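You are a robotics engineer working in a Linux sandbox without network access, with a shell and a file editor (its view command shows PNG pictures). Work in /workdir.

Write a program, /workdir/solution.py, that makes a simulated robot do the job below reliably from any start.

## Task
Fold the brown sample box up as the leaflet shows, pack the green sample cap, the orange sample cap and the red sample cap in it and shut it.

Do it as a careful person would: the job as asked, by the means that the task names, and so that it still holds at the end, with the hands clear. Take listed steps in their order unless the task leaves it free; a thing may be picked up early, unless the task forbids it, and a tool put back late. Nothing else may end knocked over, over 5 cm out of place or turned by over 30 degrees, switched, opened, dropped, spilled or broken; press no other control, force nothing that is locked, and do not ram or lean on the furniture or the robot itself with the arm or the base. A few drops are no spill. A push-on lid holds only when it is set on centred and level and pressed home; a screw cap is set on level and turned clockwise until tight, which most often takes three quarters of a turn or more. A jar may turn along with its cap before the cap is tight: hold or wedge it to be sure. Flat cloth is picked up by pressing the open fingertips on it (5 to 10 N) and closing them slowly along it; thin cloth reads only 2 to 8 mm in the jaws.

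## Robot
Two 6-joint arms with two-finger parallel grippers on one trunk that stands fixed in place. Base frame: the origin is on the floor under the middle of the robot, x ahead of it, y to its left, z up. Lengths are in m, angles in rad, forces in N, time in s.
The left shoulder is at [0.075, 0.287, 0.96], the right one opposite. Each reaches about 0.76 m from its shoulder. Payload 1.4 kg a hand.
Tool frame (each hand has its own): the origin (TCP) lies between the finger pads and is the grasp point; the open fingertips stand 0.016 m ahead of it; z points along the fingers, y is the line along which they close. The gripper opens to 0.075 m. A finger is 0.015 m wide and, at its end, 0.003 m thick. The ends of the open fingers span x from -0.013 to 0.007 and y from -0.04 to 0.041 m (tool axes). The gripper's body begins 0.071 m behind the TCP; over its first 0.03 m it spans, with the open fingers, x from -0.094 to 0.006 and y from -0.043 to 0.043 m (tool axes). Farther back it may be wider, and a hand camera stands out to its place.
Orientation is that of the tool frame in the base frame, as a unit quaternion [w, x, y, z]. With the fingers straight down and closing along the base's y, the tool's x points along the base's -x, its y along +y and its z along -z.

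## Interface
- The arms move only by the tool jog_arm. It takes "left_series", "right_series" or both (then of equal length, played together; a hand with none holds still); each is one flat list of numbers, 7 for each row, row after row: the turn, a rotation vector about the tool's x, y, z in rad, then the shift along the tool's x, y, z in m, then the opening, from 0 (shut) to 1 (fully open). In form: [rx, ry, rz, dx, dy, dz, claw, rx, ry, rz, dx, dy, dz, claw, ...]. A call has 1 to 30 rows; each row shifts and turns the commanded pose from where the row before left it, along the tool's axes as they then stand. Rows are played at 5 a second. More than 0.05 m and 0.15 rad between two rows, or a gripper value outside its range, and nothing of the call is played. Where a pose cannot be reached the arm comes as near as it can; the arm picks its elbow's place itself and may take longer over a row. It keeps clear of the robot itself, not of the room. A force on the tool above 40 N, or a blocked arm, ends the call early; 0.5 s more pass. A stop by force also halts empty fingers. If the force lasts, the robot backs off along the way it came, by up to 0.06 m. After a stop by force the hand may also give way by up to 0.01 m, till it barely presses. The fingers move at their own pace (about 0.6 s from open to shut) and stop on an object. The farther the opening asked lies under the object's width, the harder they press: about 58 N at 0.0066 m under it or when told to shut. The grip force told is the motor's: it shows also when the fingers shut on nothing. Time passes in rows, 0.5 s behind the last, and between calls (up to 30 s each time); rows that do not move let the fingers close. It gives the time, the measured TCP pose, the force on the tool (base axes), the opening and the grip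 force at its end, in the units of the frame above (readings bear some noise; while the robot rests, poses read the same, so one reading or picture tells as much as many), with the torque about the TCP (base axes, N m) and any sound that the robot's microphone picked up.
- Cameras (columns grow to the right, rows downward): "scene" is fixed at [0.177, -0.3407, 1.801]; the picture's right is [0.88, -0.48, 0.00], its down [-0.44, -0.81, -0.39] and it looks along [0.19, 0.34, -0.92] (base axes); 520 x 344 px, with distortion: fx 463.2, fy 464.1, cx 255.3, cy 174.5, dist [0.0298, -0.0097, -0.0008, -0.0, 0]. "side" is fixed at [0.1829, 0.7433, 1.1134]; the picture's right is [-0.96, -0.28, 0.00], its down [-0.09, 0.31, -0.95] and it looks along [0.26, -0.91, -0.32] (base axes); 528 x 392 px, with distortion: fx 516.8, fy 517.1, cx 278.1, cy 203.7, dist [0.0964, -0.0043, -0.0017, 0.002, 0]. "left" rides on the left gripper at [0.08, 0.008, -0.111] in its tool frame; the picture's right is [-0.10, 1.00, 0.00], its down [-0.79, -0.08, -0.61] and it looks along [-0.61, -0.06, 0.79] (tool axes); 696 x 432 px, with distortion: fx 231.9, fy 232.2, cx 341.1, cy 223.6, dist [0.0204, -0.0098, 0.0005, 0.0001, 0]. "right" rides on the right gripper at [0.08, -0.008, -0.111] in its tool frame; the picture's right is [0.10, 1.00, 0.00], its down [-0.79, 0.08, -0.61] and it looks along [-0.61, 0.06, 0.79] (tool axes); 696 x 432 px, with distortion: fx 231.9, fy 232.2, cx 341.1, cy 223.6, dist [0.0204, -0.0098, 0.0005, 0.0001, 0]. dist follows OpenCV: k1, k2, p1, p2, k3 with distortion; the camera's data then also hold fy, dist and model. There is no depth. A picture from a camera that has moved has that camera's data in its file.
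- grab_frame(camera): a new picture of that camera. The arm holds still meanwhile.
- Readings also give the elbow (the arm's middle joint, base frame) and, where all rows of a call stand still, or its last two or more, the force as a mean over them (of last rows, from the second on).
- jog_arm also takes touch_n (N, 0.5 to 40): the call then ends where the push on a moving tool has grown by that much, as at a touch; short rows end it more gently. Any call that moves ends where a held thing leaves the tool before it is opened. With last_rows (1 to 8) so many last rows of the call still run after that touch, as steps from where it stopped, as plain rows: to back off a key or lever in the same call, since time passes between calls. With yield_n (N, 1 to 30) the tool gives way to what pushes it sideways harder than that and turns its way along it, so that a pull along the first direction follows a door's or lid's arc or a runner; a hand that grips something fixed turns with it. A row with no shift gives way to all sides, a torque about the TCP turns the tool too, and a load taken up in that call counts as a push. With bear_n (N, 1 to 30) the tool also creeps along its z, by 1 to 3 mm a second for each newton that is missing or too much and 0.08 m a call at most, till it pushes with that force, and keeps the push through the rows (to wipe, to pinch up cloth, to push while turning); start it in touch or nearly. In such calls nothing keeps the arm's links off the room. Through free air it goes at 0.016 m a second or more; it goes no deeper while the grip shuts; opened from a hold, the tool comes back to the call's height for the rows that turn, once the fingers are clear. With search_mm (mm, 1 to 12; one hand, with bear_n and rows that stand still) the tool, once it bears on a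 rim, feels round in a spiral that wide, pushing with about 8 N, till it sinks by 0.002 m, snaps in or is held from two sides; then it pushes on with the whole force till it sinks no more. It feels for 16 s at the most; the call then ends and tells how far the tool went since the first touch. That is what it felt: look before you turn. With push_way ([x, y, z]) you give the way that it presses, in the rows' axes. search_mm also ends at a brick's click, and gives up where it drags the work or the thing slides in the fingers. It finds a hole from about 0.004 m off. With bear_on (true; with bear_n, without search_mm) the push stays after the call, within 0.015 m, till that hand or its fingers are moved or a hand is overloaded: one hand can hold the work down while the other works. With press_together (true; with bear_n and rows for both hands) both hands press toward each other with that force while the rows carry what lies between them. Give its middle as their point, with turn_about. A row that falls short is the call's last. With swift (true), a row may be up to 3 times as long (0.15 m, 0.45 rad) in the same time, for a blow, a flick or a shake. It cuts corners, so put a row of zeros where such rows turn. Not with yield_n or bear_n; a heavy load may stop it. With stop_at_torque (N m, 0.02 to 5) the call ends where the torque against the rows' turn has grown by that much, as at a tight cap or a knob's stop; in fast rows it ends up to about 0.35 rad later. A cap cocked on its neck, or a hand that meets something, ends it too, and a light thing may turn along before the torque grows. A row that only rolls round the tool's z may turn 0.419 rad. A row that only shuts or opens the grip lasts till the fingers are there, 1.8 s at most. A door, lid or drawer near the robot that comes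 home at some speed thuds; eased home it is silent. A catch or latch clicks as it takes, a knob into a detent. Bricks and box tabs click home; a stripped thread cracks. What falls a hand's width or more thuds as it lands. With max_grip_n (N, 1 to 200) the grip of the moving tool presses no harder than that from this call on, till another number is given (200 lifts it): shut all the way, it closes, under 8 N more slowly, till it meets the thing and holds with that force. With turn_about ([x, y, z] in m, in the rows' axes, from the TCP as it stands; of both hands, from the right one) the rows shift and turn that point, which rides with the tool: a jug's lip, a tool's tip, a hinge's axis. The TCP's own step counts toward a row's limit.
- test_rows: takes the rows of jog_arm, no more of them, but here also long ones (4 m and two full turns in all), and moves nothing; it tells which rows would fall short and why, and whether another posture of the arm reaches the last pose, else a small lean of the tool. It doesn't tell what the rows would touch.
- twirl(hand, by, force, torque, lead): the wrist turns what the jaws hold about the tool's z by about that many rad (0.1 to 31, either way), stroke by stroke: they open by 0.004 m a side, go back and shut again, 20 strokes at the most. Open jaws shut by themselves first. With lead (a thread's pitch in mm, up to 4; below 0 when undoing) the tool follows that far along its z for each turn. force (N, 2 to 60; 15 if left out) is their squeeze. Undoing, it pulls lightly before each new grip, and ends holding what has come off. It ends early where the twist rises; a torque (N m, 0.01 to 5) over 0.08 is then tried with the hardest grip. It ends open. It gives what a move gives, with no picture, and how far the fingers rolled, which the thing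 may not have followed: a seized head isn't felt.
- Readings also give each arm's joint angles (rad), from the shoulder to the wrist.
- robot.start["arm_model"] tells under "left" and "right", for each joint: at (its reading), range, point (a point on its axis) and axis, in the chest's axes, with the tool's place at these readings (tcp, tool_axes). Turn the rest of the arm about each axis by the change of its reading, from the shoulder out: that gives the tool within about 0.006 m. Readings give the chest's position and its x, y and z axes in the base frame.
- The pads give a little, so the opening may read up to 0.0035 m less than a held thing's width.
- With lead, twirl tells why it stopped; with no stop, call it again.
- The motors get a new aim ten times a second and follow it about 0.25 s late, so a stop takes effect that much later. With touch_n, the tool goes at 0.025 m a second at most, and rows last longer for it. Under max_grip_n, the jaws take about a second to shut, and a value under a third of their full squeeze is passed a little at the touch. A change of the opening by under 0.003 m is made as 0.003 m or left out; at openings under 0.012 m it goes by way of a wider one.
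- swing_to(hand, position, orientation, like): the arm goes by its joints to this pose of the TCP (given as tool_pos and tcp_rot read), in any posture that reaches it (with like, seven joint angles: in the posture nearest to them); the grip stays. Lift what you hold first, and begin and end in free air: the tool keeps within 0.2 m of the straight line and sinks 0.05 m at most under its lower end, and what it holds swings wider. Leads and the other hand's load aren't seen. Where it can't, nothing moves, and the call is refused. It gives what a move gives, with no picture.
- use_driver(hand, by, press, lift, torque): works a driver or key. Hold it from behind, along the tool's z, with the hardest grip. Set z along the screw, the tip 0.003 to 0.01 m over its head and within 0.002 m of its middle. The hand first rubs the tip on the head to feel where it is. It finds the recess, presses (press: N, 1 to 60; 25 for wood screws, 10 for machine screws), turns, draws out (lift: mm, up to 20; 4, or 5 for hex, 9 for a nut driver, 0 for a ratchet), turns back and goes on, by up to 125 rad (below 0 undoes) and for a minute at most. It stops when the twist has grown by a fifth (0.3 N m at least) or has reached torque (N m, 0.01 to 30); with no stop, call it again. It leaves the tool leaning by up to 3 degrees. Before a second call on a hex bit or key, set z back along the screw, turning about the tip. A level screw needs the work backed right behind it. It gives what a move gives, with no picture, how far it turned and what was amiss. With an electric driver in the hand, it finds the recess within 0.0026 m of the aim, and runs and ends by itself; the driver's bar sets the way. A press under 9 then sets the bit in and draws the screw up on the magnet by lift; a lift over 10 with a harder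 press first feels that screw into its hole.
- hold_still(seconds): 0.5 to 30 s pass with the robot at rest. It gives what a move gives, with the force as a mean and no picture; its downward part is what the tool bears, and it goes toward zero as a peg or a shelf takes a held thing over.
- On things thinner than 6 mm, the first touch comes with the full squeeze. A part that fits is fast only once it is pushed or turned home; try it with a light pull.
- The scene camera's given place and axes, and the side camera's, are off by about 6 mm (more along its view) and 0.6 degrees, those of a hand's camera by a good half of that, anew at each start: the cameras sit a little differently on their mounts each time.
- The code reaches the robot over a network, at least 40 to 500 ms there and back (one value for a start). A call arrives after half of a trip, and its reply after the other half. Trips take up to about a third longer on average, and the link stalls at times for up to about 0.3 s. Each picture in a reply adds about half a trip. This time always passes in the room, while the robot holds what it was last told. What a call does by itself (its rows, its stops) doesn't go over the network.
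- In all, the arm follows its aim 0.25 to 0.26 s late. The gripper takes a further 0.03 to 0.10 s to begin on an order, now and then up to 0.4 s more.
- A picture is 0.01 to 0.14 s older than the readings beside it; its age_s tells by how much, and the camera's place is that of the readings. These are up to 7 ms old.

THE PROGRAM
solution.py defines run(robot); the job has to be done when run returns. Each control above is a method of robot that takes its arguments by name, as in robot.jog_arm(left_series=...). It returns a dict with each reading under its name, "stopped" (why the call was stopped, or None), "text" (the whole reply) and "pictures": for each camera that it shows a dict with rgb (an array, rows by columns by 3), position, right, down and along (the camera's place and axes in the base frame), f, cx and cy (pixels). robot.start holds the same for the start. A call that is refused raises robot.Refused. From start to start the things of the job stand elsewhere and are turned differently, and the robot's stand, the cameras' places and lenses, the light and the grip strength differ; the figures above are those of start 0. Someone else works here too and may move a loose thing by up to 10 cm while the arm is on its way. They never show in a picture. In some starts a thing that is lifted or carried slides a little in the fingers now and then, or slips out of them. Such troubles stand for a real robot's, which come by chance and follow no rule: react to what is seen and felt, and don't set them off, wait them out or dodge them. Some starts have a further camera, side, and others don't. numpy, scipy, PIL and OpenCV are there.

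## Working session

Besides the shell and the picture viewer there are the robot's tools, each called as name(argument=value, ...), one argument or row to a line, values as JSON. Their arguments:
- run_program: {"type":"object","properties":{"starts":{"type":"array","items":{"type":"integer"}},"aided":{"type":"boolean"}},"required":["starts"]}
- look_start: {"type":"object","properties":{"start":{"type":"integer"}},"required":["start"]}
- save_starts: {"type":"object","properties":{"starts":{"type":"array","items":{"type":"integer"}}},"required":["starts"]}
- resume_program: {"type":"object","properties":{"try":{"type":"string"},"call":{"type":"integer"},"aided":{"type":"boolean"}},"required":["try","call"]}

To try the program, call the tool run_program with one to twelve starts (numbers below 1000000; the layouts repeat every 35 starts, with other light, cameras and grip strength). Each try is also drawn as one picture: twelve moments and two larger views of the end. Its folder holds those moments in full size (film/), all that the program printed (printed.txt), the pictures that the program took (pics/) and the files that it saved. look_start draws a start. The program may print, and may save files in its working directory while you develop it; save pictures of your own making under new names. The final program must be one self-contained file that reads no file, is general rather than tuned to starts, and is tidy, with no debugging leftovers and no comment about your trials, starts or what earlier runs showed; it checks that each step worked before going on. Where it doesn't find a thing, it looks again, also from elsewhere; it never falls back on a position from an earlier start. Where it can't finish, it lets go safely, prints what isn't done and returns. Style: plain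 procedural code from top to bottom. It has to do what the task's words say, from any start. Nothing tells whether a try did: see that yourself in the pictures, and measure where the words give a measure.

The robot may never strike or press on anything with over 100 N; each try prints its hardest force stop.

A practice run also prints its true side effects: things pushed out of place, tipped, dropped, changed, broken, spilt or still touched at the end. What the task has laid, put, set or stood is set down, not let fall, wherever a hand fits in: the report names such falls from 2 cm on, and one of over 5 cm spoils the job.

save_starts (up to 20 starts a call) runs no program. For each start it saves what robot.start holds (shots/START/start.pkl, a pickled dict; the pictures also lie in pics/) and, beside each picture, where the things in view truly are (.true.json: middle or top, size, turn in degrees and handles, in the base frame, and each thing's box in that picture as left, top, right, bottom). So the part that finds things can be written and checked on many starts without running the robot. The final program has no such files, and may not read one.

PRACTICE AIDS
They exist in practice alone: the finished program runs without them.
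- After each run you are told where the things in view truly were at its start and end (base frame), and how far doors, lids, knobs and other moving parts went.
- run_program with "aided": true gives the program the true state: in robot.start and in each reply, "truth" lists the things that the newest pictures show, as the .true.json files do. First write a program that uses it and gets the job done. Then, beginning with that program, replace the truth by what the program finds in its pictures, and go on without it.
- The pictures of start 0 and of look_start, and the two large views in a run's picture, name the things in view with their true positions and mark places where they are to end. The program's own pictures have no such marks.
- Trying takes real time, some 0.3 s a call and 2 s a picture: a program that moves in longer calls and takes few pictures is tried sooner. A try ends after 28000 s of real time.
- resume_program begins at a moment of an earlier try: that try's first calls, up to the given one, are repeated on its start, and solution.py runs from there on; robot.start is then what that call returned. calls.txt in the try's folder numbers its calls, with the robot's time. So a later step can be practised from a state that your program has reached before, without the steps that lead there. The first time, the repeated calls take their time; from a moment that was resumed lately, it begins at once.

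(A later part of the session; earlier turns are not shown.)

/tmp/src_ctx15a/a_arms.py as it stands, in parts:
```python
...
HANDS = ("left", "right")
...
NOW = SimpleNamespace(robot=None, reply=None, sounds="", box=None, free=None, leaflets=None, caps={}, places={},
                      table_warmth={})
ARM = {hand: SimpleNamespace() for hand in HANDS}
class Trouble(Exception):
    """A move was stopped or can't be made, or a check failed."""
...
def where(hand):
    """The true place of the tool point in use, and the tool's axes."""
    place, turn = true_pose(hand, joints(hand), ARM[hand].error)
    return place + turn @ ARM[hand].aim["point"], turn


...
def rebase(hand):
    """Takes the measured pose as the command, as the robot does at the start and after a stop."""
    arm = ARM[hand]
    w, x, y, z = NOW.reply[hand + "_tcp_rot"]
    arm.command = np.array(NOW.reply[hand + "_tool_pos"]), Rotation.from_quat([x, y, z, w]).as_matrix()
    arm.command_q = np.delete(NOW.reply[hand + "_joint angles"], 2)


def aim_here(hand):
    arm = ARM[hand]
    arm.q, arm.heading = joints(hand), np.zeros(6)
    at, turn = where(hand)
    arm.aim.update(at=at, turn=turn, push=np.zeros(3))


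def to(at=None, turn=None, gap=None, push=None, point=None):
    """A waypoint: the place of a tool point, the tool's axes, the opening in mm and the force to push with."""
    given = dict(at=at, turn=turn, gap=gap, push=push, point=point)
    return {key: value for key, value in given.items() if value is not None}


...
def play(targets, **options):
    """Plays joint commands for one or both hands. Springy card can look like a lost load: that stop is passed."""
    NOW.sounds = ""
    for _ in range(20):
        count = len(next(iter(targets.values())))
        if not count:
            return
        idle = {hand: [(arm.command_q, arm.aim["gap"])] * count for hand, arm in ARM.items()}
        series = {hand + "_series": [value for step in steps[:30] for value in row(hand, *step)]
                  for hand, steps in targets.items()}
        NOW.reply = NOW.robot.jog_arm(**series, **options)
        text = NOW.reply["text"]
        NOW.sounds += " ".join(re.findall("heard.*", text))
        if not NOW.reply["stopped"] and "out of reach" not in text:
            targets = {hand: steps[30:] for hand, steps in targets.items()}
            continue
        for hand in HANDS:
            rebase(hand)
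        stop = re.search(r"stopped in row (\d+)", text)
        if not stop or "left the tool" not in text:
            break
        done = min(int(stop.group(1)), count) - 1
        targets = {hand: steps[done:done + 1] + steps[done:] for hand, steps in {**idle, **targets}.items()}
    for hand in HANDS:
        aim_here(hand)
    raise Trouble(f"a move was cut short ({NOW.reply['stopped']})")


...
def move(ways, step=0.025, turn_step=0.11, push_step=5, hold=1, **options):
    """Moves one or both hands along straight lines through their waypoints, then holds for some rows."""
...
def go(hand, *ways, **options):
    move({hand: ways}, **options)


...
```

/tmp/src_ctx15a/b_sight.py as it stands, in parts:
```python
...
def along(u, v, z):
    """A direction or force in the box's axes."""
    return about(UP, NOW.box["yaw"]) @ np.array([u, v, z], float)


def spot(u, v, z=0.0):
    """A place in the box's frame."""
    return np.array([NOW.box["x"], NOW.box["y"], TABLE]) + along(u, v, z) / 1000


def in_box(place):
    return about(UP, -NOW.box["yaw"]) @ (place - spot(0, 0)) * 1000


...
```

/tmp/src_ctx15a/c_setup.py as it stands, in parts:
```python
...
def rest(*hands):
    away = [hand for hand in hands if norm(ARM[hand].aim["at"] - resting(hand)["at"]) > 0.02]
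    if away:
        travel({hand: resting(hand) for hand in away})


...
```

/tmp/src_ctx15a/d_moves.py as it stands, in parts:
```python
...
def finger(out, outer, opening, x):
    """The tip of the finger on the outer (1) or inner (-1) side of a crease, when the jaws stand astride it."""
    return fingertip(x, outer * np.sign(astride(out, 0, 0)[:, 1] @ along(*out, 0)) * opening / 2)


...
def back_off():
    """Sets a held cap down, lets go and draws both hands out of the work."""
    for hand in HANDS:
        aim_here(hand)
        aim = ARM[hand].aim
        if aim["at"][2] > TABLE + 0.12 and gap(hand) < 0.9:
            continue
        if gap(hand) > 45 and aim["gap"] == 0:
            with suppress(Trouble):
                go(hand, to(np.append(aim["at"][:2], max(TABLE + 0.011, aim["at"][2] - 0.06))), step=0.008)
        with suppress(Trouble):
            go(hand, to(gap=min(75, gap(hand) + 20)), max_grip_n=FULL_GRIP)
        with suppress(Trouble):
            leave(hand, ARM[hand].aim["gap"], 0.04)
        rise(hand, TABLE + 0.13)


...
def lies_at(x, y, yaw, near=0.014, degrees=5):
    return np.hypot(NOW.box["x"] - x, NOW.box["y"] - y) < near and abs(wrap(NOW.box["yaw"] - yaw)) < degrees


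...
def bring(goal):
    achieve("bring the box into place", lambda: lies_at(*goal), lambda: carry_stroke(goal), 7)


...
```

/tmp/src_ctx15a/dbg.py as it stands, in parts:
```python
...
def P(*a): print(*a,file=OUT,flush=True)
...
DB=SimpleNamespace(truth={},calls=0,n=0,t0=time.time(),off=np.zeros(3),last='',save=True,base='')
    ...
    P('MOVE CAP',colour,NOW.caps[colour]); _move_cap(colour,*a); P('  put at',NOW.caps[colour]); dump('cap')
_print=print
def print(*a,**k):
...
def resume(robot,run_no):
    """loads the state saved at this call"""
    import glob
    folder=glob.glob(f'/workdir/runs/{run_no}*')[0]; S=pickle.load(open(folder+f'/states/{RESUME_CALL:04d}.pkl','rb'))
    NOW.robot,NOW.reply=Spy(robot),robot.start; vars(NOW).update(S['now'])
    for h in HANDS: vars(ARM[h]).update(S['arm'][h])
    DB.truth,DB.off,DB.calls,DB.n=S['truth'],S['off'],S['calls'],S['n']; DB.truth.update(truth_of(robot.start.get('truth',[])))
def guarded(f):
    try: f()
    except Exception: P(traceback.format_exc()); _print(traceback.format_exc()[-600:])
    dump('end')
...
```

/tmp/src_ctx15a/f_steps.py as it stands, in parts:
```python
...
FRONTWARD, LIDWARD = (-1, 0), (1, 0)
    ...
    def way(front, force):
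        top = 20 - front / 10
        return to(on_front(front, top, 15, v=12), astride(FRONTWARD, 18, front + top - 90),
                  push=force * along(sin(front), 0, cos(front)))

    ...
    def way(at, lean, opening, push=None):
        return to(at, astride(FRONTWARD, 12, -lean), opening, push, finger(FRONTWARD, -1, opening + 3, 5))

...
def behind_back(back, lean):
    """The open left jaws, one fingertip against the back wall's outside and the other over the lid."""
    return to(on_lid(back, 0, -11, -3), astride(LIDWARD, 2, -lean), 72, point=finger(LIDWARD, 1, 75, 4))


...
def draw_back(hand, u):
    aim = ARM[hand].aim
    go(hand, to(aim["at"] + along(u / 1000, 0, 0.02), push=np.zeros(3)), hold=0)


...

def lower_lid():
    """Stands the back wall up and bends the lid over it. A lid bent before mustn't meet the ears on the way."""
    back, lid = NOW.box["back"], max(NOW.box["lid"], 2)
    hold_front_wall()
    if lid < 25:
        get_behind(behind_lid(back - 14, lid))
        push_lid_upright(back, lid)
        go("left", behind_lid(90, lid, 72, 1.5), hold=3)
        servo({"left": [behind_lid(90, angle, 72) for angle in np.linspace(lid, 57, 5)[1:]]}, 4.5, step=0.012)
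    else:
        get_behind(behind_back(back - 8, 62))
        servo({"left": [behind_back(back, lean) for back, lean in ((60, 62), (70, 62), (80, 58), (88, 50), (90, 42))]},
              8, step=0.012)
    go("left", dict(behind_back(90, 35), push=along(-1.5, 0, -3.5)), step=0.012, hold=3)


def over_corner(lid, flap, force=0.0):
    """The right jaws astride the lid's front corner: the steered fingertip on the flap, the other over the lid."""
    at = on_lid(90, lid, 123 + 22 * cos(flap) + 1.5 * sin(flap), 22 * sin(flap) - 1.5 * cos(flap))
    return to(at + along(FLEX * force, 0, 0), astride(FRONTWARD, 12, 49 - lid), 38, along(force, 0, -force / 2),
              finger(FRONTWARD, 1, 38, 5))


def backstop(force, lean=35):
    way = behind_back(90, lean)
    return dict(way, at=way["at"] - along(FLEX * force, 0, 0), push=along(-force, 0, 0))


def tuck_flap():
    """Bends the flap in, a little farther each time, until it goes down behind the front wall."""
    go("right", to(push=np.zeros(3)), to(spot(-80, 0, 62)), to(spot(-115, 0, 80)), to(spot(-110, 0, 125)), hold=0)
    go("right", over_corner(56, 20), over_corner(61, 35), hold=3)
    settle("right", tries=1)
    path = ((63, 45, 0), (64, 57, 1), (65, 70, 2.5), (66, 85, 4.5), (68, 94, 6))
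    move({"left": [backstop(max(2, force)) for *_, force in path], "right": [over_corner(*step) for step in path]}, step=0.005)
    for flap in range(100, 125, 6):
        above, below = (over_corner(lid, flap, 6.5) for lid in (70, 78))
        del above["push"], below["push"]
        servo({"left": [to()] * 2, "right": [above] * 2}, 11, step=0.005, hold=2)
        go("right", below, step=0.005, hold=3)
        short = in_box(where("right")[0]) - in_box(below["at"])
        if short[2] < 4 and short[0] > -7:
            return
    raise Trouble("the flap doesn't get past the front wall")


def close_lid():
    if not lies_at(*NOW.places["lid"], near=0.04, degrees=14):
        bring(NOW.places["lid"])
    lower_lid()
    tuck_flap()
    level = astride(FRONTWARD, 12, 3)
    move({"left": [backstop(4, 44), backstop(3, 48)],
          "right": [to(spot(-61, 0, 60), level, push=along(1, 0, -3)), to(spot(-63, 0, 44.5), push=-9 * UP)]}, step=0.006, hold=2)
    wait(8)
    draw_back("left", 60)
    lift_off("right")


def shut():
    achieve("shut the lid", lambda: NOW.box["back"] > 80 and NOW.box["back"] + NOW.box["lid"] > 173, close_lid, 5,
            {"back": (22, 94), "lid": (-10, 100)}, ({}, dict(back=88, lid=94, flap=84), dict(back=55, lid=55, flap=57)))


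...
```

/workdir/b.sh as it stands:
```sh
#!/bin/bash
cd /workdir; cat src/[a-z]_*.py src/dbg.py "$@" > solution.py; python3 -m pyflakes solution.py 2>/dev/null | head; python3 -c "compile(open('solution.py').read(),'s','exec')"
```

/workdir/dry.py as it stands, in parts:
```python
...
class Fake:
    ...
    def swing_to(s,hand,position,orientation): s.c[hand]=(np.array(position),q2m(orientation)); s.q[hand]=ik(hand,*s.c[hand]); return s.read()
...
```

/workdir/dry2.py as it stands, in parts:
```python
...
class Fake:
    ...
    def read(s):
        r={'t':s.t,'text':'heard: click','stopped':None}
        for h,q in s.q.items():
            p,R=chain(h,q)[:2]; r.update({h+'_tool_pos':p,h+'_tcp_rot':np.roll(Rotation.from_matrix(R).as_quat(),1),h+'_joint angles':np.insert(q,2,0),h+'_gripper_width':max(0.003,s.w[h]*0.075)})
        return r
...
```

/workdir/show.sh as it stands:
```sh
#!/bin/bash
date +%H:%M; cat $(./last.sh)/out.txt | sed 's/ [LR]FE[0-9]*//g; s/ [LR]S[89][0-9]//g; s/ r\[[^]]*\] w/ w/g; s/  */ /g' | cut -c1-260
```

```bash
cd /workdir; for f in runs/06[5-8]*/out.txt; do n=$(grep -c "^tuck_flap:11" $f); [ $n -gt 1 ] && echo $f $n; done; for s in 067_start51 067_start78 068_start88; do echo $s; grep "^tuck_flap:\(6\|1\)" runs/$s/out.txt | sed 's/RS[0-9]* LFE.*IW[0-9]*//; s/RS[0-9]* LFE90 RFE90//' | cut -c1-170; done
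```

```text
runs/067_start51/out.txt 3
runs/068_start101/out.txt 11
runs/068_start88/out.txt 4
067_start51
tuck_flap:6      t1319 l[61 -1 28] e[-5 -1 -3] w73 F[10 4 2] r[-61 -0 68] e[-8 -0 -0] w38 F[-7 -1 7]  BW85 lid80 LF73 RW89 box[-9 -1 -0.3]
tuck_flap:10     t1320 l[62 -1 28] e[-5 -1 -4] w73 F[9 3 2] r[-60 -1 69] e[-9 -1 5] w38 F[-8 1 11]  BW85 lid80 LF73 RW89 box[-9 -1 -0.3]
tuck_flap:10     t1322 l[62 -1 28] e[-4 -1 -4] w73 F[8 2 2] r[-60 0 68] e[-9 0 4] w38 F[-9 1 13]  BW85 lid80 LF73 RW89 box[-9 -1 -0.3]
tuck_flap:11     t1324 r[-62 -2 63] e[-9 -2 17] w38 F[-14 4 24]  BW85 lid81 LF73 RW89 box[-8 -1 -0.2]
tuck_flap:10     t1325 l[68 -0 26] e[1 -0 -6] w73 F[8 1 2] r[-57 -5 64] e[-8 -5 1] w39 F[-11 2 5]  BW85 lid80 LF73 RW89 box[-3 -3 1.9]
tuck_flap:10     t1327 l[68 -0 26] e[1 -0 -5] w73 F[8 1 1] r[-56 -5 64] e[-8 -5 1] w39 F[-10 1 4]  BW85 lid80 LF73 RW89 box[-3 -3 1.9]
tuck_flap:11     t1329 r[-56 -6 63] e[-6 -6 17] w38 F[-13 2 22]  BW85 lid80 LF73 RW89 box[-2 -3 2.0]
tuck_flap:10     t1330 l[69 -0 26] e[2 -0 -5] w73 F[8 1 0] r[-55 -6 64] e[-9 -6 1] w39 F[-11 1 5]  BW85 lid80 LF74 RW89 box[-1 -3 2.0]
tuck_flap:10     t1332 l[69 0 26] e[3 0 -5] w73 F[7 0 0] r[-53 -6 65] e[-7 -6 2] w39 F[-10 1 2]  BW85 lid80 LF79 RW89 box[-1 -3 1.9]
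tuck_flap:11     t1334 r[-48 6 37] e[-0 6 -9] w38 F[-5 -1 3]  BW86 lid88 LF107 RW89 box[0 5 -3.8]
067_start78
tuck_flap:6      t1226 l[67 -2 28] e[1 -2 -3] w73 F[9 1 4] r[-57 3 66] e[-4 3 -2] w38 F[-6 -0 4]  BW87 lid78 LF83 RW90 box[-4 -4 -0.1]
tuck_flap:10     t1228 l[68 -2 28] e[1 -2 -4] w73 F[9 2 3] r[-55 3 65] e[-4 3 2] w38 F[-6 -0 9]  BW85 lid80 LF81 RW90 box[-5 -4 -0.2]
tuck_flap:10     t1229 l[67 -2 28] e[1 -2 -3] w73 F[9 2 2] r[-55 3 65] e[-4 3 2] w38 F[-7 -0 11]  BW85 lid80 LF81 RW90 box[-5 -4 -0.2]
tuck_flap:11     t1232 r[-54 2 39] e[-1 2 -8] w38 F[-5 -0 4]  BW86 lid87 LF102 RW90 box[-5 -3 -0.6]
068_start88
tuck_flap:6      t1171 l[63 -3 29] e[-4 -3 -2] w72 F[10 2 5] r[-59 1 68] e[-6 1 -0] w38 F[-6 -0 7]  LBE89 BW88 lid76 LF80 RW90 box[-5 1 0.2]
tuck_flap:10     t1173 l[65 -3 29] e[-2 -3 -3] w72 F[8 0 4] r[-57 2 66] e[-6 2 3] w38 F[-7 -1 10]  LBE89 BW85 lid80 LF76 RW90 box[-5 1 0.2]
tuck_flap:10     t1174 l[65 -3 29] e[-2 -3 -3] w72 F[8 1 3] r[-58 2 66] e[-7 2 3] w38 F[-8 -0 12]  LBE89 BW85 lid80 LF76 RW90 box[-5 1 0.2]
tuck_flap:11     t1176 r[-57 2 66] e[-5 2 19] w38 F[-13 3 21]  LBE89 BW85 lid80 LF76 RW90 box[-5 1 0.2]
tuck_flap:10     t1178 l[65 -3 29] e[-2 -3 -3] w72 F[8 1 3] r[-56 3 66] e[-8 3 4] w39 F[-12 3 6]  LBE89 BW85 lid80 LF76 RW90 box[-5 1 0.2]
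tuck_flap:10     t1179 l[66 -3 29] e[-0 -3 -2] w72 F[8 1 2] r[-56 2 67] e[-7 2 4] w39 F[-12 5 4]  LBE89 BW85 lid80 LF79 RW90 box[-4 1 0.2]
tuck_flap:11     t1181 r[-55 1 65] e[-5 1 19] w38 F[-12 4 22]  LBE89 BW85 lid80 LF79 RW90 box[-4 1 0.3]
tuck_flap:10     t1183 l[67 -3 29] e[-0 -3 -2] w72 F[7 -0 2] r[-55 2 66] e[-8 2 4] w39 F[-11 4 5]  LBE89 BW85 lid80 LF79 RW90 box[-3 1 0.7]
tuck_flap:10     t1184 l[67 -3 29] e[0 -3 -2] w72 F[7 -1 1] r[-55 1 66] e[-8 1 4] w39 F[-10 4 4]  LBE89 BW85 lid80 LF79 RW90 box[-3 1 0.7]
tuck_flap:11     t1186 r[-55 0 64] e[-7 0 18] w38 F[-12 4 21]  LBE89 BW85 lid80 LF79 RW90 box[-3 1 0.7]
tuck_flap:10     t1188 l[69 -2 29] e[3 -2 -2] w72 F[8 -0 1] r[-49 -1 66] e[-5 -1 3] w39 F[-9 5 2]  LBE89 BW85 lid79 LF100 RW90 box[-1 -0 1.6]
tuck_flap:10     t1189 l[69 -2 29] e[3 -2 -2] w72 F[7 -1 0] r[-49 -1 66] e[-5 -1 3] w39 F[-9 6 2]  LBE89 BW85 lid79 LF100 RW90 box[-1 0 1.6]
tuck_flap:11     t1191 r[-49 1 38] e[-4 1 -9] w38 F[-7 -0 9]  LBE89 BW86 lid90 LF109 RW89 box[1 2 1.1]
```

```bash
cd /workdir; python3 - <<'E'
import re
def sub(f,a,b):
    s=open(f).read(); assert s.count(a)==1,(f,a); open(f,'w').write(s.replace(a,b))
sub('src/a_arms.py','''def aim_here(hand):''','''def reset_command(hand):
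    """A row that falls short leaves the robot's command unknown. A swing to where the hand is makes it known again."""
    rebase(hand)
    with suppress(NOW.robot.Refused):
        NOW.reply = NOW.robot.swing_to(hand=hand, position=NOW.reply[hand + "_tool_pos"],
                                       orientation=NOW.reply[hand + "_tcp_rot"], like=NOW.reply[hand + "_joint angles"])


def aim_here(hand):''')
sub('src/a_arms.py','''        if not NOW.reply["stopped"] and "out of reach" not in text:
            targets = {hand: steps[30:] for hand, steps in targets.items()}
            continue
''','''        if not NOW.reply["stopped"]:
            if "out of reach" in text:
                for hand in targets:
                    reset_command(hand)
                break
            targets = {hand: steps[30:] for hand, steps in targets.items()}
            continue
''')
sub('src/a_arms.py','''({NOW.reply['stopped']})")''','''({NOW.reply['stopped'] or 'out of reach'})")''')
sub('src/d_moves.py','''    """Sets a held cap down, lets go and draws both hands out of the work."""
    for hand in HANDS:
        aim_here(hand)
        aim = ARM[hand].aim
''','''    """Stops pushing, sets a held cap down, lets go and draws both hands out of the work."""
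    for hand in HANDS:
        aim_here(hand)
    with suppress(Trouble):
        move({hand: [to()] for hand in HANDS})
    for hand in HANDS:
        aim = ARM[hand].aim
''')
sub('src/f_steps.py','''def lower_lid():
    """Stands the back wall up and bends the lid over it. A lid bent before mustn't meet the ears on the way."""
''','''def lid_under_finger():
    """How far the lid is bent, going by the left fingertip that lies on it while the other backs the wall."""
    at, turn = where("left")
    u, _, z = in_box(at + turn @ (finger(LIDWARD, -1, 75, 4) - finger(LIDWARD, 1, 75, 4)))
    return np.degrees(np.arctan2(68 - u, z - 42))


def lower_lid():
    """Stands the back wall up and bends the lid over it, no farther than leaves the flap room to swing in.
    A lid bent before mustn't meet the ears on the way."""
''')
sub('src/f_steps.py','''    go("left", dict(behind_back(90, 35), push=along(-1.5, 0, -3.5)), step=0.012, hold=3)
''','''    for force in np.arange(0, 5, 0.6):
        go("left", dict(behind_back(90, 35), push=along(-1.5, 0, -force)), step=0.012, hold=3)
        if lid_under_finger() > 58.5:
            return
''')
sub('src/f_steps.py','''def tuck_flap():''','''def let_lid_up():
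    """The hands go back the way they came, so that the lid catches on no finger as it springs up."""
    move({"left": [backstop(1.5, 38)], "right": [over_corner(72, 55)]}, step=0.008)
    go("right", over_corner(60, 30), over_corner(54, 10), to(spot(-110, 0, 135)), step=0.01)
    go("left", *[dict(behind_back(*step), push=np.zeros(3)) for step in ((88, 50), (78, 60), (60, 62), (42, 62))], step=0.012)
    draw_back("left", 50)


def tuck_flap():''')
sub('src/f_steps.py','for flap in range(100, 125, 6):','for flap in (100, 106, 112, 118):')
sub('src/f_steps.py','''    raise Trouble("the flap doesn't get past''','''    let_lid_up()
    raise Trouble("the flap doesn't get past''')
sub('src/f_steps.py','''    if not lies_at(*NOW.places["lid"], near=0.04, degrees=14):
        bring(NOW.places["lid"])
''','''    """Once the lid is bent it stands over the sides, and the box can't be shifted by them any more."""
    if NOW.box["lid"] < 25 and not lies_at(*NOW.places["lid"], near=0.04, degrees=14):
        bring(NOW.places["lid"])
''')
sub('src/dbg.py','''_print=print''','''_luf=lid_under_finger
def lid_under_finger():
    r=_luf(); P('  lid by finger',round(r,1),'true',round(DB.truth.get('lid',0)+DB.truth.get('back',0)-90,1)); return r
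_print=print''')
E
cat > exp/f4.py <<'E'

RESUME_CALL=621
def run(robot):
    resume(robot,'068_start101'); guarded(lambda:(shut(),rest(*HANDS)))
E
./b.sh exp/f4.py
```

```text
(no output)
```

resume_program(
  try="068_start101",
  call=621,
  aided=true,
)

```text
start 101: the program ran to its end; ended at 1323 s after 31 calls; force stops 1, the hardest at 40 N; side effects: none; picture: runs/070_start101/film.png
truly, at the start (base frame, m): brown sample box middle [0.487, -0.001, 0.741], turned -58.0 degrees; sample cap middle [0.406, 0.225, 0.753], turned -6.0 degrees; brown sample box inside top [0.488, -0.001, 0.743], turned -58.0 degrees; sample cap middle [0.508, -0.26, 0.753], turned 133.0 degrees; sample cap middle [0.407, -0.248, 0.753], turned -71.0 degrees; brown sample box left front ear middle [0.347, 0.056, 0.741], turned to 0.0 degrees (shut 90.0, open 0.0); brown sample box left side middle [0.423, 0.103, 0.741], turned to 0.0 degrees (shut 90.0, open 0.0); brown sample box front wall middle [0.412, -0.047, 0.741], turned to -0.0 degrees (shut 90.0, open 0.0); brown sample box wall top middle [0.392, -0.06, 0.741], turned to -0.0 degrees (shut 90.0, open 0.0); brown sample box inner wall middle [0.372, -0.072, 0.741], turned to 0.0 degrees (shut 90.0, open 0.0); brown sample box left back ear middle [0.497, 0.148, 0.741], turned to 0.0 degrees (shut 90.0, open 0.0); brown sample box right front ear middle [0.475, -0.152, 0.741], turned to 0.0 degrees (shut 90.0, open 0.0); brown sample box back wall middle [0.561, 0.044, 0.741], turned to -0.0 degrees (shut 90.0, open 0.0); brown sample box left lid wing middle [0.574, 0.184, 0.741], turned to 0.0 degrees (shut 90.0, open 0.0); brown sample box right side middle [0.551, -0.106, 0.741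], turned to 0.0 degrees (shut 90.0, open 0.0); brown sample box lid middle [0.631, 0.087, 0.741], turned to -0.0 degrees (shut 90.0, open 0.0)
truly, at the end (base frame, m): brown sample box middle [0.415, -0.051, 0.741], turned 9.0 degrees; sample cap middle [0.355, -0.072, 0.756], turned 0.0 degrees; brown sample box inside top [0.414, -0.049, 0.743], turned 9.0 degrees; sample cap middle [0.409, -0.028, 0.756], turned 137.0 degrees; sample cap middle [0.468, -0.055, 0.756], turned -65.0 degrees; brown sample box left front ear middle [0.349, -0.125, 0.762], turned to 89.5 degrees (shut 90.0, open 0.0); brown sample box wall top middle [0.424, -0.113, 0.782], turned to 93.8 degrees (shut 90.0, open 0.0); brown sample box front wall middle [0.425, -0.117, 0.762], turned to 89.3 degrees (shut 90.0, open 0.0); brown sample box inner wall middle [0.423, -0.11, 0.762], turned to 85.2 degrees (shut 90.0, open 0.0); brown sample box left side middle [0.314, -0.066, 0.762], turned to 89.8 degrees (shut 90.0, open 0.0); brown sample box lid flap middle [0.423, -0.105, 0.76], turned to 83.4 degrees (shut 90.0, open 0.0); brown sample box left lid wing middle [0.318, -0.06, 0.764], turned to 88.8 degrees (shut 90.0, open 0.0); brown sample box lid middle [0.414, -0.044, 0.779], turned to 96.0 degrees (shut 90.0, open 0.0); brown sample box right front ear middle [0.499, -0.102, 0.762], turned to 89.5 degrees (shut 90.0, open 0.0); brown sample box left back ear middle [0.328, 0.001, 0.762], turned to 89.3 degrees (shut 90.0, open 0.0); brown sample box back wall middle [0.404, 0.016, 0.762], turned to 87.1 degrees (shut 90.0, open 0.0)
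truly, parts that move: brown sample box left front ear turns from 90 (shut) to 0 (open) degrees: 0 at the start, -35.7 to 145.5 on the way, 89.5 at the end; brown sample box left side turns from 90 (shut) to 0 (open) degrees: 0 at the start, -0.1 to 150 on the way, 89.8 at the end; brown sample box front wall turns from 90 (shut) to 0 (open) degrees: -0 at the start, -0.1 to 90.7 on the way, 89.3 at the end; brown sample box wall top turns from 90 (shut) to 0 (open) degrees: -0 at the start, -0.1 to 98.5 on the way, 93.8 at the end; brown sample box inner wall turns from 90 (shut) to 0 (open) degrees: 0 at the start, -1.7 to 110 on the way, 85.2 at the end; brown sample box left back ear turns from 90 (shut) to 0 (open) degrees: 0 at the start, -36.3 to 145 on the way, 89.3 at the end; brown sample box right front ear turns from 90 (shut) to 0 (open) degrees: 0 at the start, -32.6 to 144.5 on the way, 89.5 at the end; brown sample box back wall turns from 90 (shut) to 0 (open) degrees: -0 at the start, -0.3 to 90.7 on the way, 87.1 at the end
```

```bash
cd /workdir; cat runs/070_start101/out.txt | sed 's/RS90 LFE90 RFE90//; s/WT94 IW85//' | cut -c1-170 | sed -n '11,34p'
```

```text
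lower_lid:9      t1278 l[35 4 99] e[-0 4 -1] w71 F[5 3 2]  LBE90 RBE90  BW91 lid29 LF55 box[-1 -1 0.0] z3 tilt2
lower_lid:9      t1280 l[24 3 91] e[1 3 -0] w71 F[5 5 3]  LBE90 RBE90  BW91 lid43 LF55 box[-1 -1 0.0] z2 tilt2
lower_lid:9      t1281 l[11 1 81] e[-1 1 2] w72 F[5 4 3]  LBE90 RBE90  BW91 lid57 LF55 box[-1 -1 0.0] z1 tilt1
lower_lid:15     t1284 l[69 -1 30] e[-1 -1 -1] w72 F[5 4 3]  LBE90 RBE90  BW91 lid64 LF55 box[-2 -1 0.0]
  lid by finger 62.2 true 64.5
tuck_flap:2      t1286 r[-110 -7 128] e[0 -7 3] w0 F[-0 1 -2]  LBE90 RBE90  BW91 lid63 LF55 box[-7 1 -0.4]
tuck_flap:3      t1289 r[-62 -3 109] e[1 -3 8] w38 F[1 -2 1]  LBE90 RBE90  BW91 lid63 LF55 box[-7 1 -0.5]
tuck_flap:4      t1290 r[-62 -2 103] e[1 -2 2] w38 F[0 -0 2]  LBE90 RBE90  BW91 lid63 LF55 box[-7 1 -0.5]
tuck_flap:6      t1293 l[63 3 29] e[-4 3 -2] w72 F[8 2 4] r[-59 1 64] e[-6 1 -4] w38 F[-5 -1 4]  LBE89  BW88 lid76 LF95 box[-8 1 -0.5]
tuck_flap:10     t1295 l[63 3 29] e[-4 3 -2] w72 F[9 1 4] r[-58 1 59] e[-7 1 -4] w38 F[-6 -1 4]  LBE89  BW87 lid80 LF96 box[-8 1 -0.4]
tuck_flap:10     t1296 l[64 2 29] e[-3 2 -2] w72 F[8 3 3] r[-57 1 59] e[-6 1 -4] w38 F[-6 -0 3]  LBE89  BW85 lid82 LF97 box[-8 2 0.0]
tuck_flap:11     t1298 r[-57 2 42] e[-4 2 -4] w39 F[-6 -1 3]  LBE89  BW86 lid88 LF100 box[-8 2 -0.5]
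close_lid:7      t1301 l[61 -3 42] e[-7 -3 11] w72 F[-1 -3 -1] r[-63 5 42] e[0 5 -2] w38 F[0 -2 12]  LBE89  BW87 lid96 LF83 box[-12 3 -1.2]
draw_back:2      t1311 l[127 -6 59] e[-1 -6 7] w72 F[-0 -4 -2]  LBE89  BW87 lid96 LF83 LW89 box[-12 3 -1.0]
lift_off:1       t1313 r[-61 -10 118] e[2 -10 -2] w38 F[-0 1 -1]  LBE89  BW87 lid96 LF83 LW89 box[-12 3 -1.0]
rise:6           t1314 l[128 -7 167] e[-0 -7 10] w72 F[-0 0 -2]  LBE89  BW87 lid96 LF83 LW89 box[-12 3 -1.0]
rise:6           t1316 r[-61 -6 153] e[2 -6 -3] w38 F[-0 1 -2]  LBE89  BW87 lid96 LF83 LW89 box[-12 3 -1.0]
survey:13        t1318 l[182 32 194] e[-3 4 7] w0 F[0 0 -3] r[-110 71 180] e[1 0 -7] w0 F[1 -4 1]  LBE89  BW87 lid96 LF83 LW89 box[-12 4 -1.0]
  measure v104 hits503 share0.95 1.7s LS90 RS93(90) LFE86(90) RFE85(90) LBE87 RBE88 FW90 WT89(94) IW91(85) BW88 lid91(96) LF84 LW91 RW90
SURVEY 0.408 -0.063 96.6 LS90 RS93(90) LFE86(90) RFE85(90) LBE87 RBE88 FW90 WT89(94) IW91(85) BW88 lid91(96) LF84 LW91 RW90 box[-1 -1 0.4]
## state 651 t1318 real1811 survey
rest:3           t1323 l[373 96 179] e[-3 -0 9] w0 F[-0 -2 0] r[-255 171 168] e[5 2 -2] w0 F[-1 -3 0]  LBE89  lid96 LW89 box[-1 -1 0.4]
## state 652 t1323 real1815 end
```

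```bash
cd /workdir; python3 - <<'E'
def sub(f,a,b):
    s=open(f).read(); assert s.count(a)==1,(f,a); open(f,'w').write(s.replace(a,b))
sub('src/f_steps.py','dict(behind_back(90, 35), push=along(-1.5, 0, -force))','dict(behind_back(90, 39), push=along(-1, 0, -force))')
sub('src/f_steps.py','def backstop(force, lean=35):','def backstop(force, lean=38):')
sub('src/f_steps.py','[backstop(1.5, 38)]','[backstop(1.5)]')
sub('src/f_steps.py','lid_under_finger() > 58.5','lid_under_finger() > 58')
E
cat > exp/f4.py <<'E'

RESUME_CALL=621
def run(robot):
    resume(robot,'068_start101'); guarded(lambda:(shut(),rest(*HANDS)))
E
./b.sh exp/f4.py
```

```text
(no output)
```

resume_program(
  try="068_start101",
  call=621,
  aided=true,
)

```text
start 101: the program ran to its end; ended at 1327 s after 34 calls; force stops 0; side effects: none; picture: runs/071_start101/film.png
truly, at the start (base frame, m): brown sample box middle [0.487, -0.001, 0.741], turned -58.0 degrees; sample cap middle [0.406, 0.225, 0.753], turned -6.0 degrees; brown sample box inside top [0.488, -0.001, 0.743], turned -58.0 degrees; sample cap middle [0.508, -0.26, 0.753], turned 133.0 degrees; sample cap middle [0.407, -0.248, 0.753], turned -71.0 degrees; brown sample box left front ear middle [0.347, 0.056, 0.741], turned to 0.0 degrees (shut 90.0, open 0.0); brown sample box left side middle [0.423, 0.103, 0.741], turned to 0.0 degrees (shut 90.0, open 0.0); brown sample box front wall middle [0.412, -0.047, 0.741], turned to -0.0 degrees (shut 90.0, open 0.0); brown sample box wall top middle [0.392, -0.06, 0.741], turned to -0.0 degrees (shut 90.0, open 0.0); brown sample box inner wall middle [0.372, -0.072, 0.741], turned to 0.0 degrees (shut 90.0, open 0.0); brown sample box left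 back ear middle [0.497, 0.148, 0.741], turned to 0.0 degrees (shut 90.0, open 0.0); brown sample box right front ear middle [0.475, -0.152, 0.741], turned to 0.0 degrees (shut 90.0, open 0.0); brown sample box back wall middle [0.561, 0.044, 0.741], turned to -0.0 degrees (shut 90.0, open 0.0); brown sample box left lid wing middle [0.574, 0.184, 0.741], turned to 0.0 degrees (shut 90.0, open 0.0); brown sample box right side middle [0.551, -0.106, 0.741], turned to 0.0 degrees (shut 90.0, open 0.0); brown sample box lid middle [0.631, 0.087, 0.741], turned to -0.0 degrees (shut 90.0, open 0.0)
truly, at the end (base frame, m): sample cap middle [0.36, -0.07, 0.756], turned 2.0 degrees; brown sample box inside top [0.419, -0.044, 0.743], turned 10.0 degrees; brown sample box left front ear middle [0.356, -0.122, 0.762], turned to 89.5 degrees (shut 90.0, open 0.0); brown sample box wall top middle [0.43, -0.109, 0.782], turned to 94.0 degrees (shut 90.0, open 0.0); brown sample box front wall middle [0.431, -0.112, 0.762], turned to 89.3 degrees (shut 90.0, open 0.0); brown sample box inner wall middle [0.43, -0.105, 0.762], turned to 85.0 degrees (shut 90.0, open 0.0); brown sample box left side middle [0.319, -0.064, 0.762], turned to 89.8 degrees (shut 90.0, open 0.0); brown sample box lid flap middle [0.429, -0.1, 0.76], turned to 83.5 degrees (shut 90.0, open 0.0); brown sample box left lid wing middle [0.323, -0.058, 0.764], turned to 89.4 degrees (shut 90.0, open 0.0); brown sample box lid middle [0.418, -0.039, 0.779], turned to 95.9 degrees (shut 90.0, open 0.0); brown sample box left back ear middle [0.331, 0.003, 0.762], turned to 89.3 degrees (shut 90.0, open 0.0); brown sample box back wall middle [0.407, 0.021, 0.762], turned to 87.1 degrees (shut 90.0, open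 0.0); brown sample box right lid wing middle [0.514, -0.024, 0.764], turned to 89.2 degrees (shut 90.0, open 0.0); brown sample box right side middle [0.519, -0.028, 0.762], turned to 90.1 degrees (shut 90.0, open 0.0); leaflet middle [0.604, 0.55, 0.873], turned -90.0 degrees
truly, parts that move: brown sample box left front ear turns from 90 (shut) to 0 (open) degrees: 0 at the start, 0 to 89.9 on the way, 89.5 at the end; brown sample box left side turns from 90 (shut) to 0 (open) degrees: 0 at the start, 0 to 89.8 on the way, 89.8 at the end; brown sample box front wall turns from 90 (shut) to 0 (open) degrees: -0 at the start, -0 to 90.5 on the way, 89.3 at the end; brown sample box wall top turns from 90 (shut) to 0 (open) degrees: -0 at the start, -0 to 94.2 on the way, 94 at the end; brown sample box inner wall turns from 90 (shut) to 0 (open) degrees: 0 at the start, 0 to 85 on the way, 85 at the end; brown sample box left back ear turns from 90 (shut) to 0 (open) degrees: 0 at the start, 0 to 90.1 on the way, 89.3 at the end; brown sample box right front ear turns from 90 (shut) to 0 (open) degrees: 0 at the start, 0 to 0 on the way, 0 at the end; brown sample box back wall turns from 90 (shut) to 0 (open) degrees: -0 at the start, -0 to 90.7 on the way, 87.1 at the end
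```

```bash
cd /workdir; cat runs/071_start101/out.txt | sed 's/RS90 LFE90 RFE90//; s/WT94 IW85//' | cut -c1-170 | sed -n '13,28p'
cat > exp/f5.py <<'E'

RESUME_CALL=621
_ll=lower_lid; NN=[0]
def lower_lid():
    _ll(); NN[0]+=1
    if NN[0]==1: go("left", dict(behind_back(90, 27), push=along(-1.5, 0, -4)), step=0.012, hold=3)
_bs=backstop
def backstop(force,lean=38): return _bs(force,lean if NN[0]>1 or force==1.5 else 27)
def run(robot):
    resume(robot,'068_start101'); guarded(lambda:(shut(),rest(*HANDS)))
E
./b.sh exp/f5.py
```

```text
lower_lid:9      t1281 l[12 1 81] e[-1 1 2] w72 F[5 5 3]  LBE90 RBE90  BW91 lid56 LF55 box[-1 -1 0.0]
lower_lid:15     t1284 l[69 0 32] e[-1 0 1] w72 F[5 4 4]  LBE90 RBE90  BW91 lid58 LF55 box[-1 -1 0.0]
  lid by finger 56.2 true 58.1
lower_lid:15     t1285 l[69 0 32] e[-1 0 1] w72 F[5 3 5]  LBE90 RBE90  BW91 lid58 LF55 box[-1 -1 0.0]
  lid by finger 56.2 true 58.3
lower_lid:15     t1287 l[69 0 32] e[-1 0 0] w72 F[5 3 5]  LBE90 RBE90  BW91 lid58 LF55 box[-1 -1 0.0]
  lid by finger 56.7 true 58.4
lower_lid:15     t1288 l[69 1 29] e[-0 1 -2] w72 F[4 3 5]  LBE90 RBE90  BW91 lid60 LF55 box[-1 -1 0.0]
  lid by finger 58.6 true 60.6
tuck_flap:2      t1291 r[-107 -8 126] e[3 -8 1] w0 F[-1 1 -1]  LBE90 RBE90  BW91 lid60 LF55 box[-2 -1 0.1]
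tuck_flap:3      t1293 r[-61 -1 106] e[2 -1 5] w38 F[1 -2 1]  LBE90 RBE90  BW91 lid60 LF55 box[-2 -1 0.2]
tuck_flap:4      t1295 r[-62 1 101] e[1 1 -0] w38 F[0 0 2]  LBE90 RBE90  BW91 lid60 LF55 box[-2 -1 0.2]
tuck_flap:6      t1298 l[65 5 29] e[-2 5 -3] w72 F[8 2 2] r[-52 2 67] e[0 2 -1] w38 F[-4 0 4]  LBE90  BW89 lid70 LF108 box[-5 1 0.9]
tuck_flap:10     t1299 l[65 5 29] e[-2 5 -3] w72 F[8 2 2] r[-52 3 61] e[-1 3 -2] w38 F[-5 -0 4]  LBE90  BW89 lid73 LF112 box[-5 1 0.9]
tuck_flap:10     t1300 l[65 5 29] e[-2 5 -3] w72 F[8 4 1] r[-52 3 61] e[-1 3 -2] w38 F[-4 -0 4]  LBE89  BW88 lid74 LF113 box[-5 1 0.9]
tuck_flap:11     t1303 r[-52 3 43] e[1 3 -3] w38 F[-4 -0 3]  LBE89  BW86 lid85 LF114 box[-6 0 0.9]
```

resume_program(
  try="068_start101",
  call=621,
  aided=true,
)

```text
start 101: the program ran to its end; ended at 1435 s after 89 calls; force stops 0; side effects: none; picture: runs/072_start101/film.png
truly, at the start (base frame, m): brown sample box middle [0.487, -0.001, 0.741], turned -58.0 degrees; sample cap middle [0.406, 0.225, 0.753], turned -6.0 degrees; brown sample box inside top [0.488, -0.001, 0.743], turned -58.0 degrees; sample cap middle [0.508, -0.26, 0.753], turned 133.0 degrees; sample cap middle [0.407, -0.248, 0.753], turned -71.0 degrees; brown sample box left front ear middle [0.347, 0.056, 0.741], turned to 0.0 degrees (shut 90.0, open 0.0); brown sample box left side middle [0.423, 0.103, 0.741], turned to 0.0 degrees (shut 90.0, open 0.0); brown sample box front wall middle [0.412, -0.047, 0.741], turned to -0.0 degrees (shut 90.0, open 0.0); brown sample box wall top middle [0.392, -0.06, 0.741], turned to -0.0 degrees (shut 90.0, open 0.0); brown sample box inner wall middle [0.372, -0.072, 0.741], turned to 0.0 degrees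 (shut 90.0, open 0.0); brown sample box left back ear middle [0.497, 0.148, 0.741], turned to 0.0 degrees (shut 90.0, open 0.0); brown sample box right front ear middle [0.475, -0.152, 0.741], turned to 0.0 degrees (shut 90.0, open 0.0); brown sample box back wall middle [0.561, 0.044, 0.741], turned to -0.0 degrees (shut 90.0, open 0.0); brown sample box left lid wing middle [0.574, 0.184, 0.741], turned to 0.0 degrees (shut 90.0, open 0.0); brown sample box right side middle [0.551, -0.106, 0.741], turned to 0.0 degrees (shut 90.0, open 0.0); brown sample box lid middle [0.631, 0.087, 0.741], turned to -0.0 degrees (shut 90.0, open 0.0)
truly, at the end (base frame, m): sample cap middle [0.373, -0.221, 0.756], turned -2.0 degrees; brown sample box inside top [0.434, -0.2, 0.743], turned 7.0 degrees; brown sample box left front ear middle [0.366, -0.273, 0.762], turned to 89.5 degrees (shut 90.0, open 0.0); brown sample box left side middle [0.334, -0.213, 0.762], turned to 89.8 degrees (shut 90.0, open 0.0); brown sample box left lid wing middle [0.337, -0.207, 0.764], turned to 88.1 degrees (shut 90.0, open 0.0); brown sample box wall top middle [0.442, -0.265, 0.782], turned to 93.7 degrees (shut 90.0, open 0.0); brown sample box front wall middle [0.442, -0.268, 0.762], turned to 89.3 degrees (shut 90.0, open 0.0); brown sample box inner wall middle [0.441, -0.261, 0.762], turned to 85.3 degrees (shut 90.0, open 0.0); brown sample box lid flap middle [0.441, -0.256, 0.76], turned to 83.4 degrees (shut 90.0, open 0.0); brown sample box lid middle [0.434, -0.195, 0.779], turned to 96.0 degrees (shut 90.0, open 0.0); brown sample box left back ear middle [0.35, -0.148, 0.762], turned to 89.3 degrees (shut 90.0, open 0.0); brown sample box back wall middle [0.427, -0.134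, 0.762], turned to 87.1 degrees (shut 90.0, open 0.0); brown sample box right lid wing middle [0.531, -0.185, 0.764], turned to 88.5 degrees (shut 90.0, open 0.0); brown sample box right side middle [0.535, -0.19, 0.762], turned to 90.1 degrees (shut 90.0, open 0.0); leaflet middle [0.604, 0.55, 0.873], turned -90.0 degrees
truly, parts that move: brown sample box left front ear turns from 90 (shut) to 0 (open) degrees: 0 at the start, 0 to 89.9 on the way, 89.5 at the end; brown sample box left side turns from 90 (shut) to 0 (open) degrees: 0 at the start, 0 to 89.8 on the way, 89.8 at the end; brown sample box front wall turns from 90 (shut) to 0 (open) degrees: -0 at the start, -0 to 90.5 on the way, 89.3 at the end; brown sample box wall top turns from 90 (shut) to 0 (open) degrees: -0 at the start, -0 to 94.2 on the way, 93.7 at the end; brown sample box inner wall turns from 90 (shut) to 0 (open) degrees: 0 at the start, 0 to 85.3 on the way, 85.3 at the end; brown sample box left back ear turns from 90 (shut) to 0 (open) degrees: 0 at the start, 0 to 90.2 on the way, 89.3 at the end; brown sample box right front ear turns from 90 (shut) to 0 (open) degrees: 0 at the start, 0 to 0 on the way, 0 at the end; brown sample box back wall turns from 90 (shut) to 0 (open) degrees: -0 at the start, -0 to 90.7 on the way, 87.1 at the end
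shut the lid: the flap doesn't get past the front wall
shut the lid: a joint of the right arm is at its limit for [ 0.421 -0.119  0.859]
```

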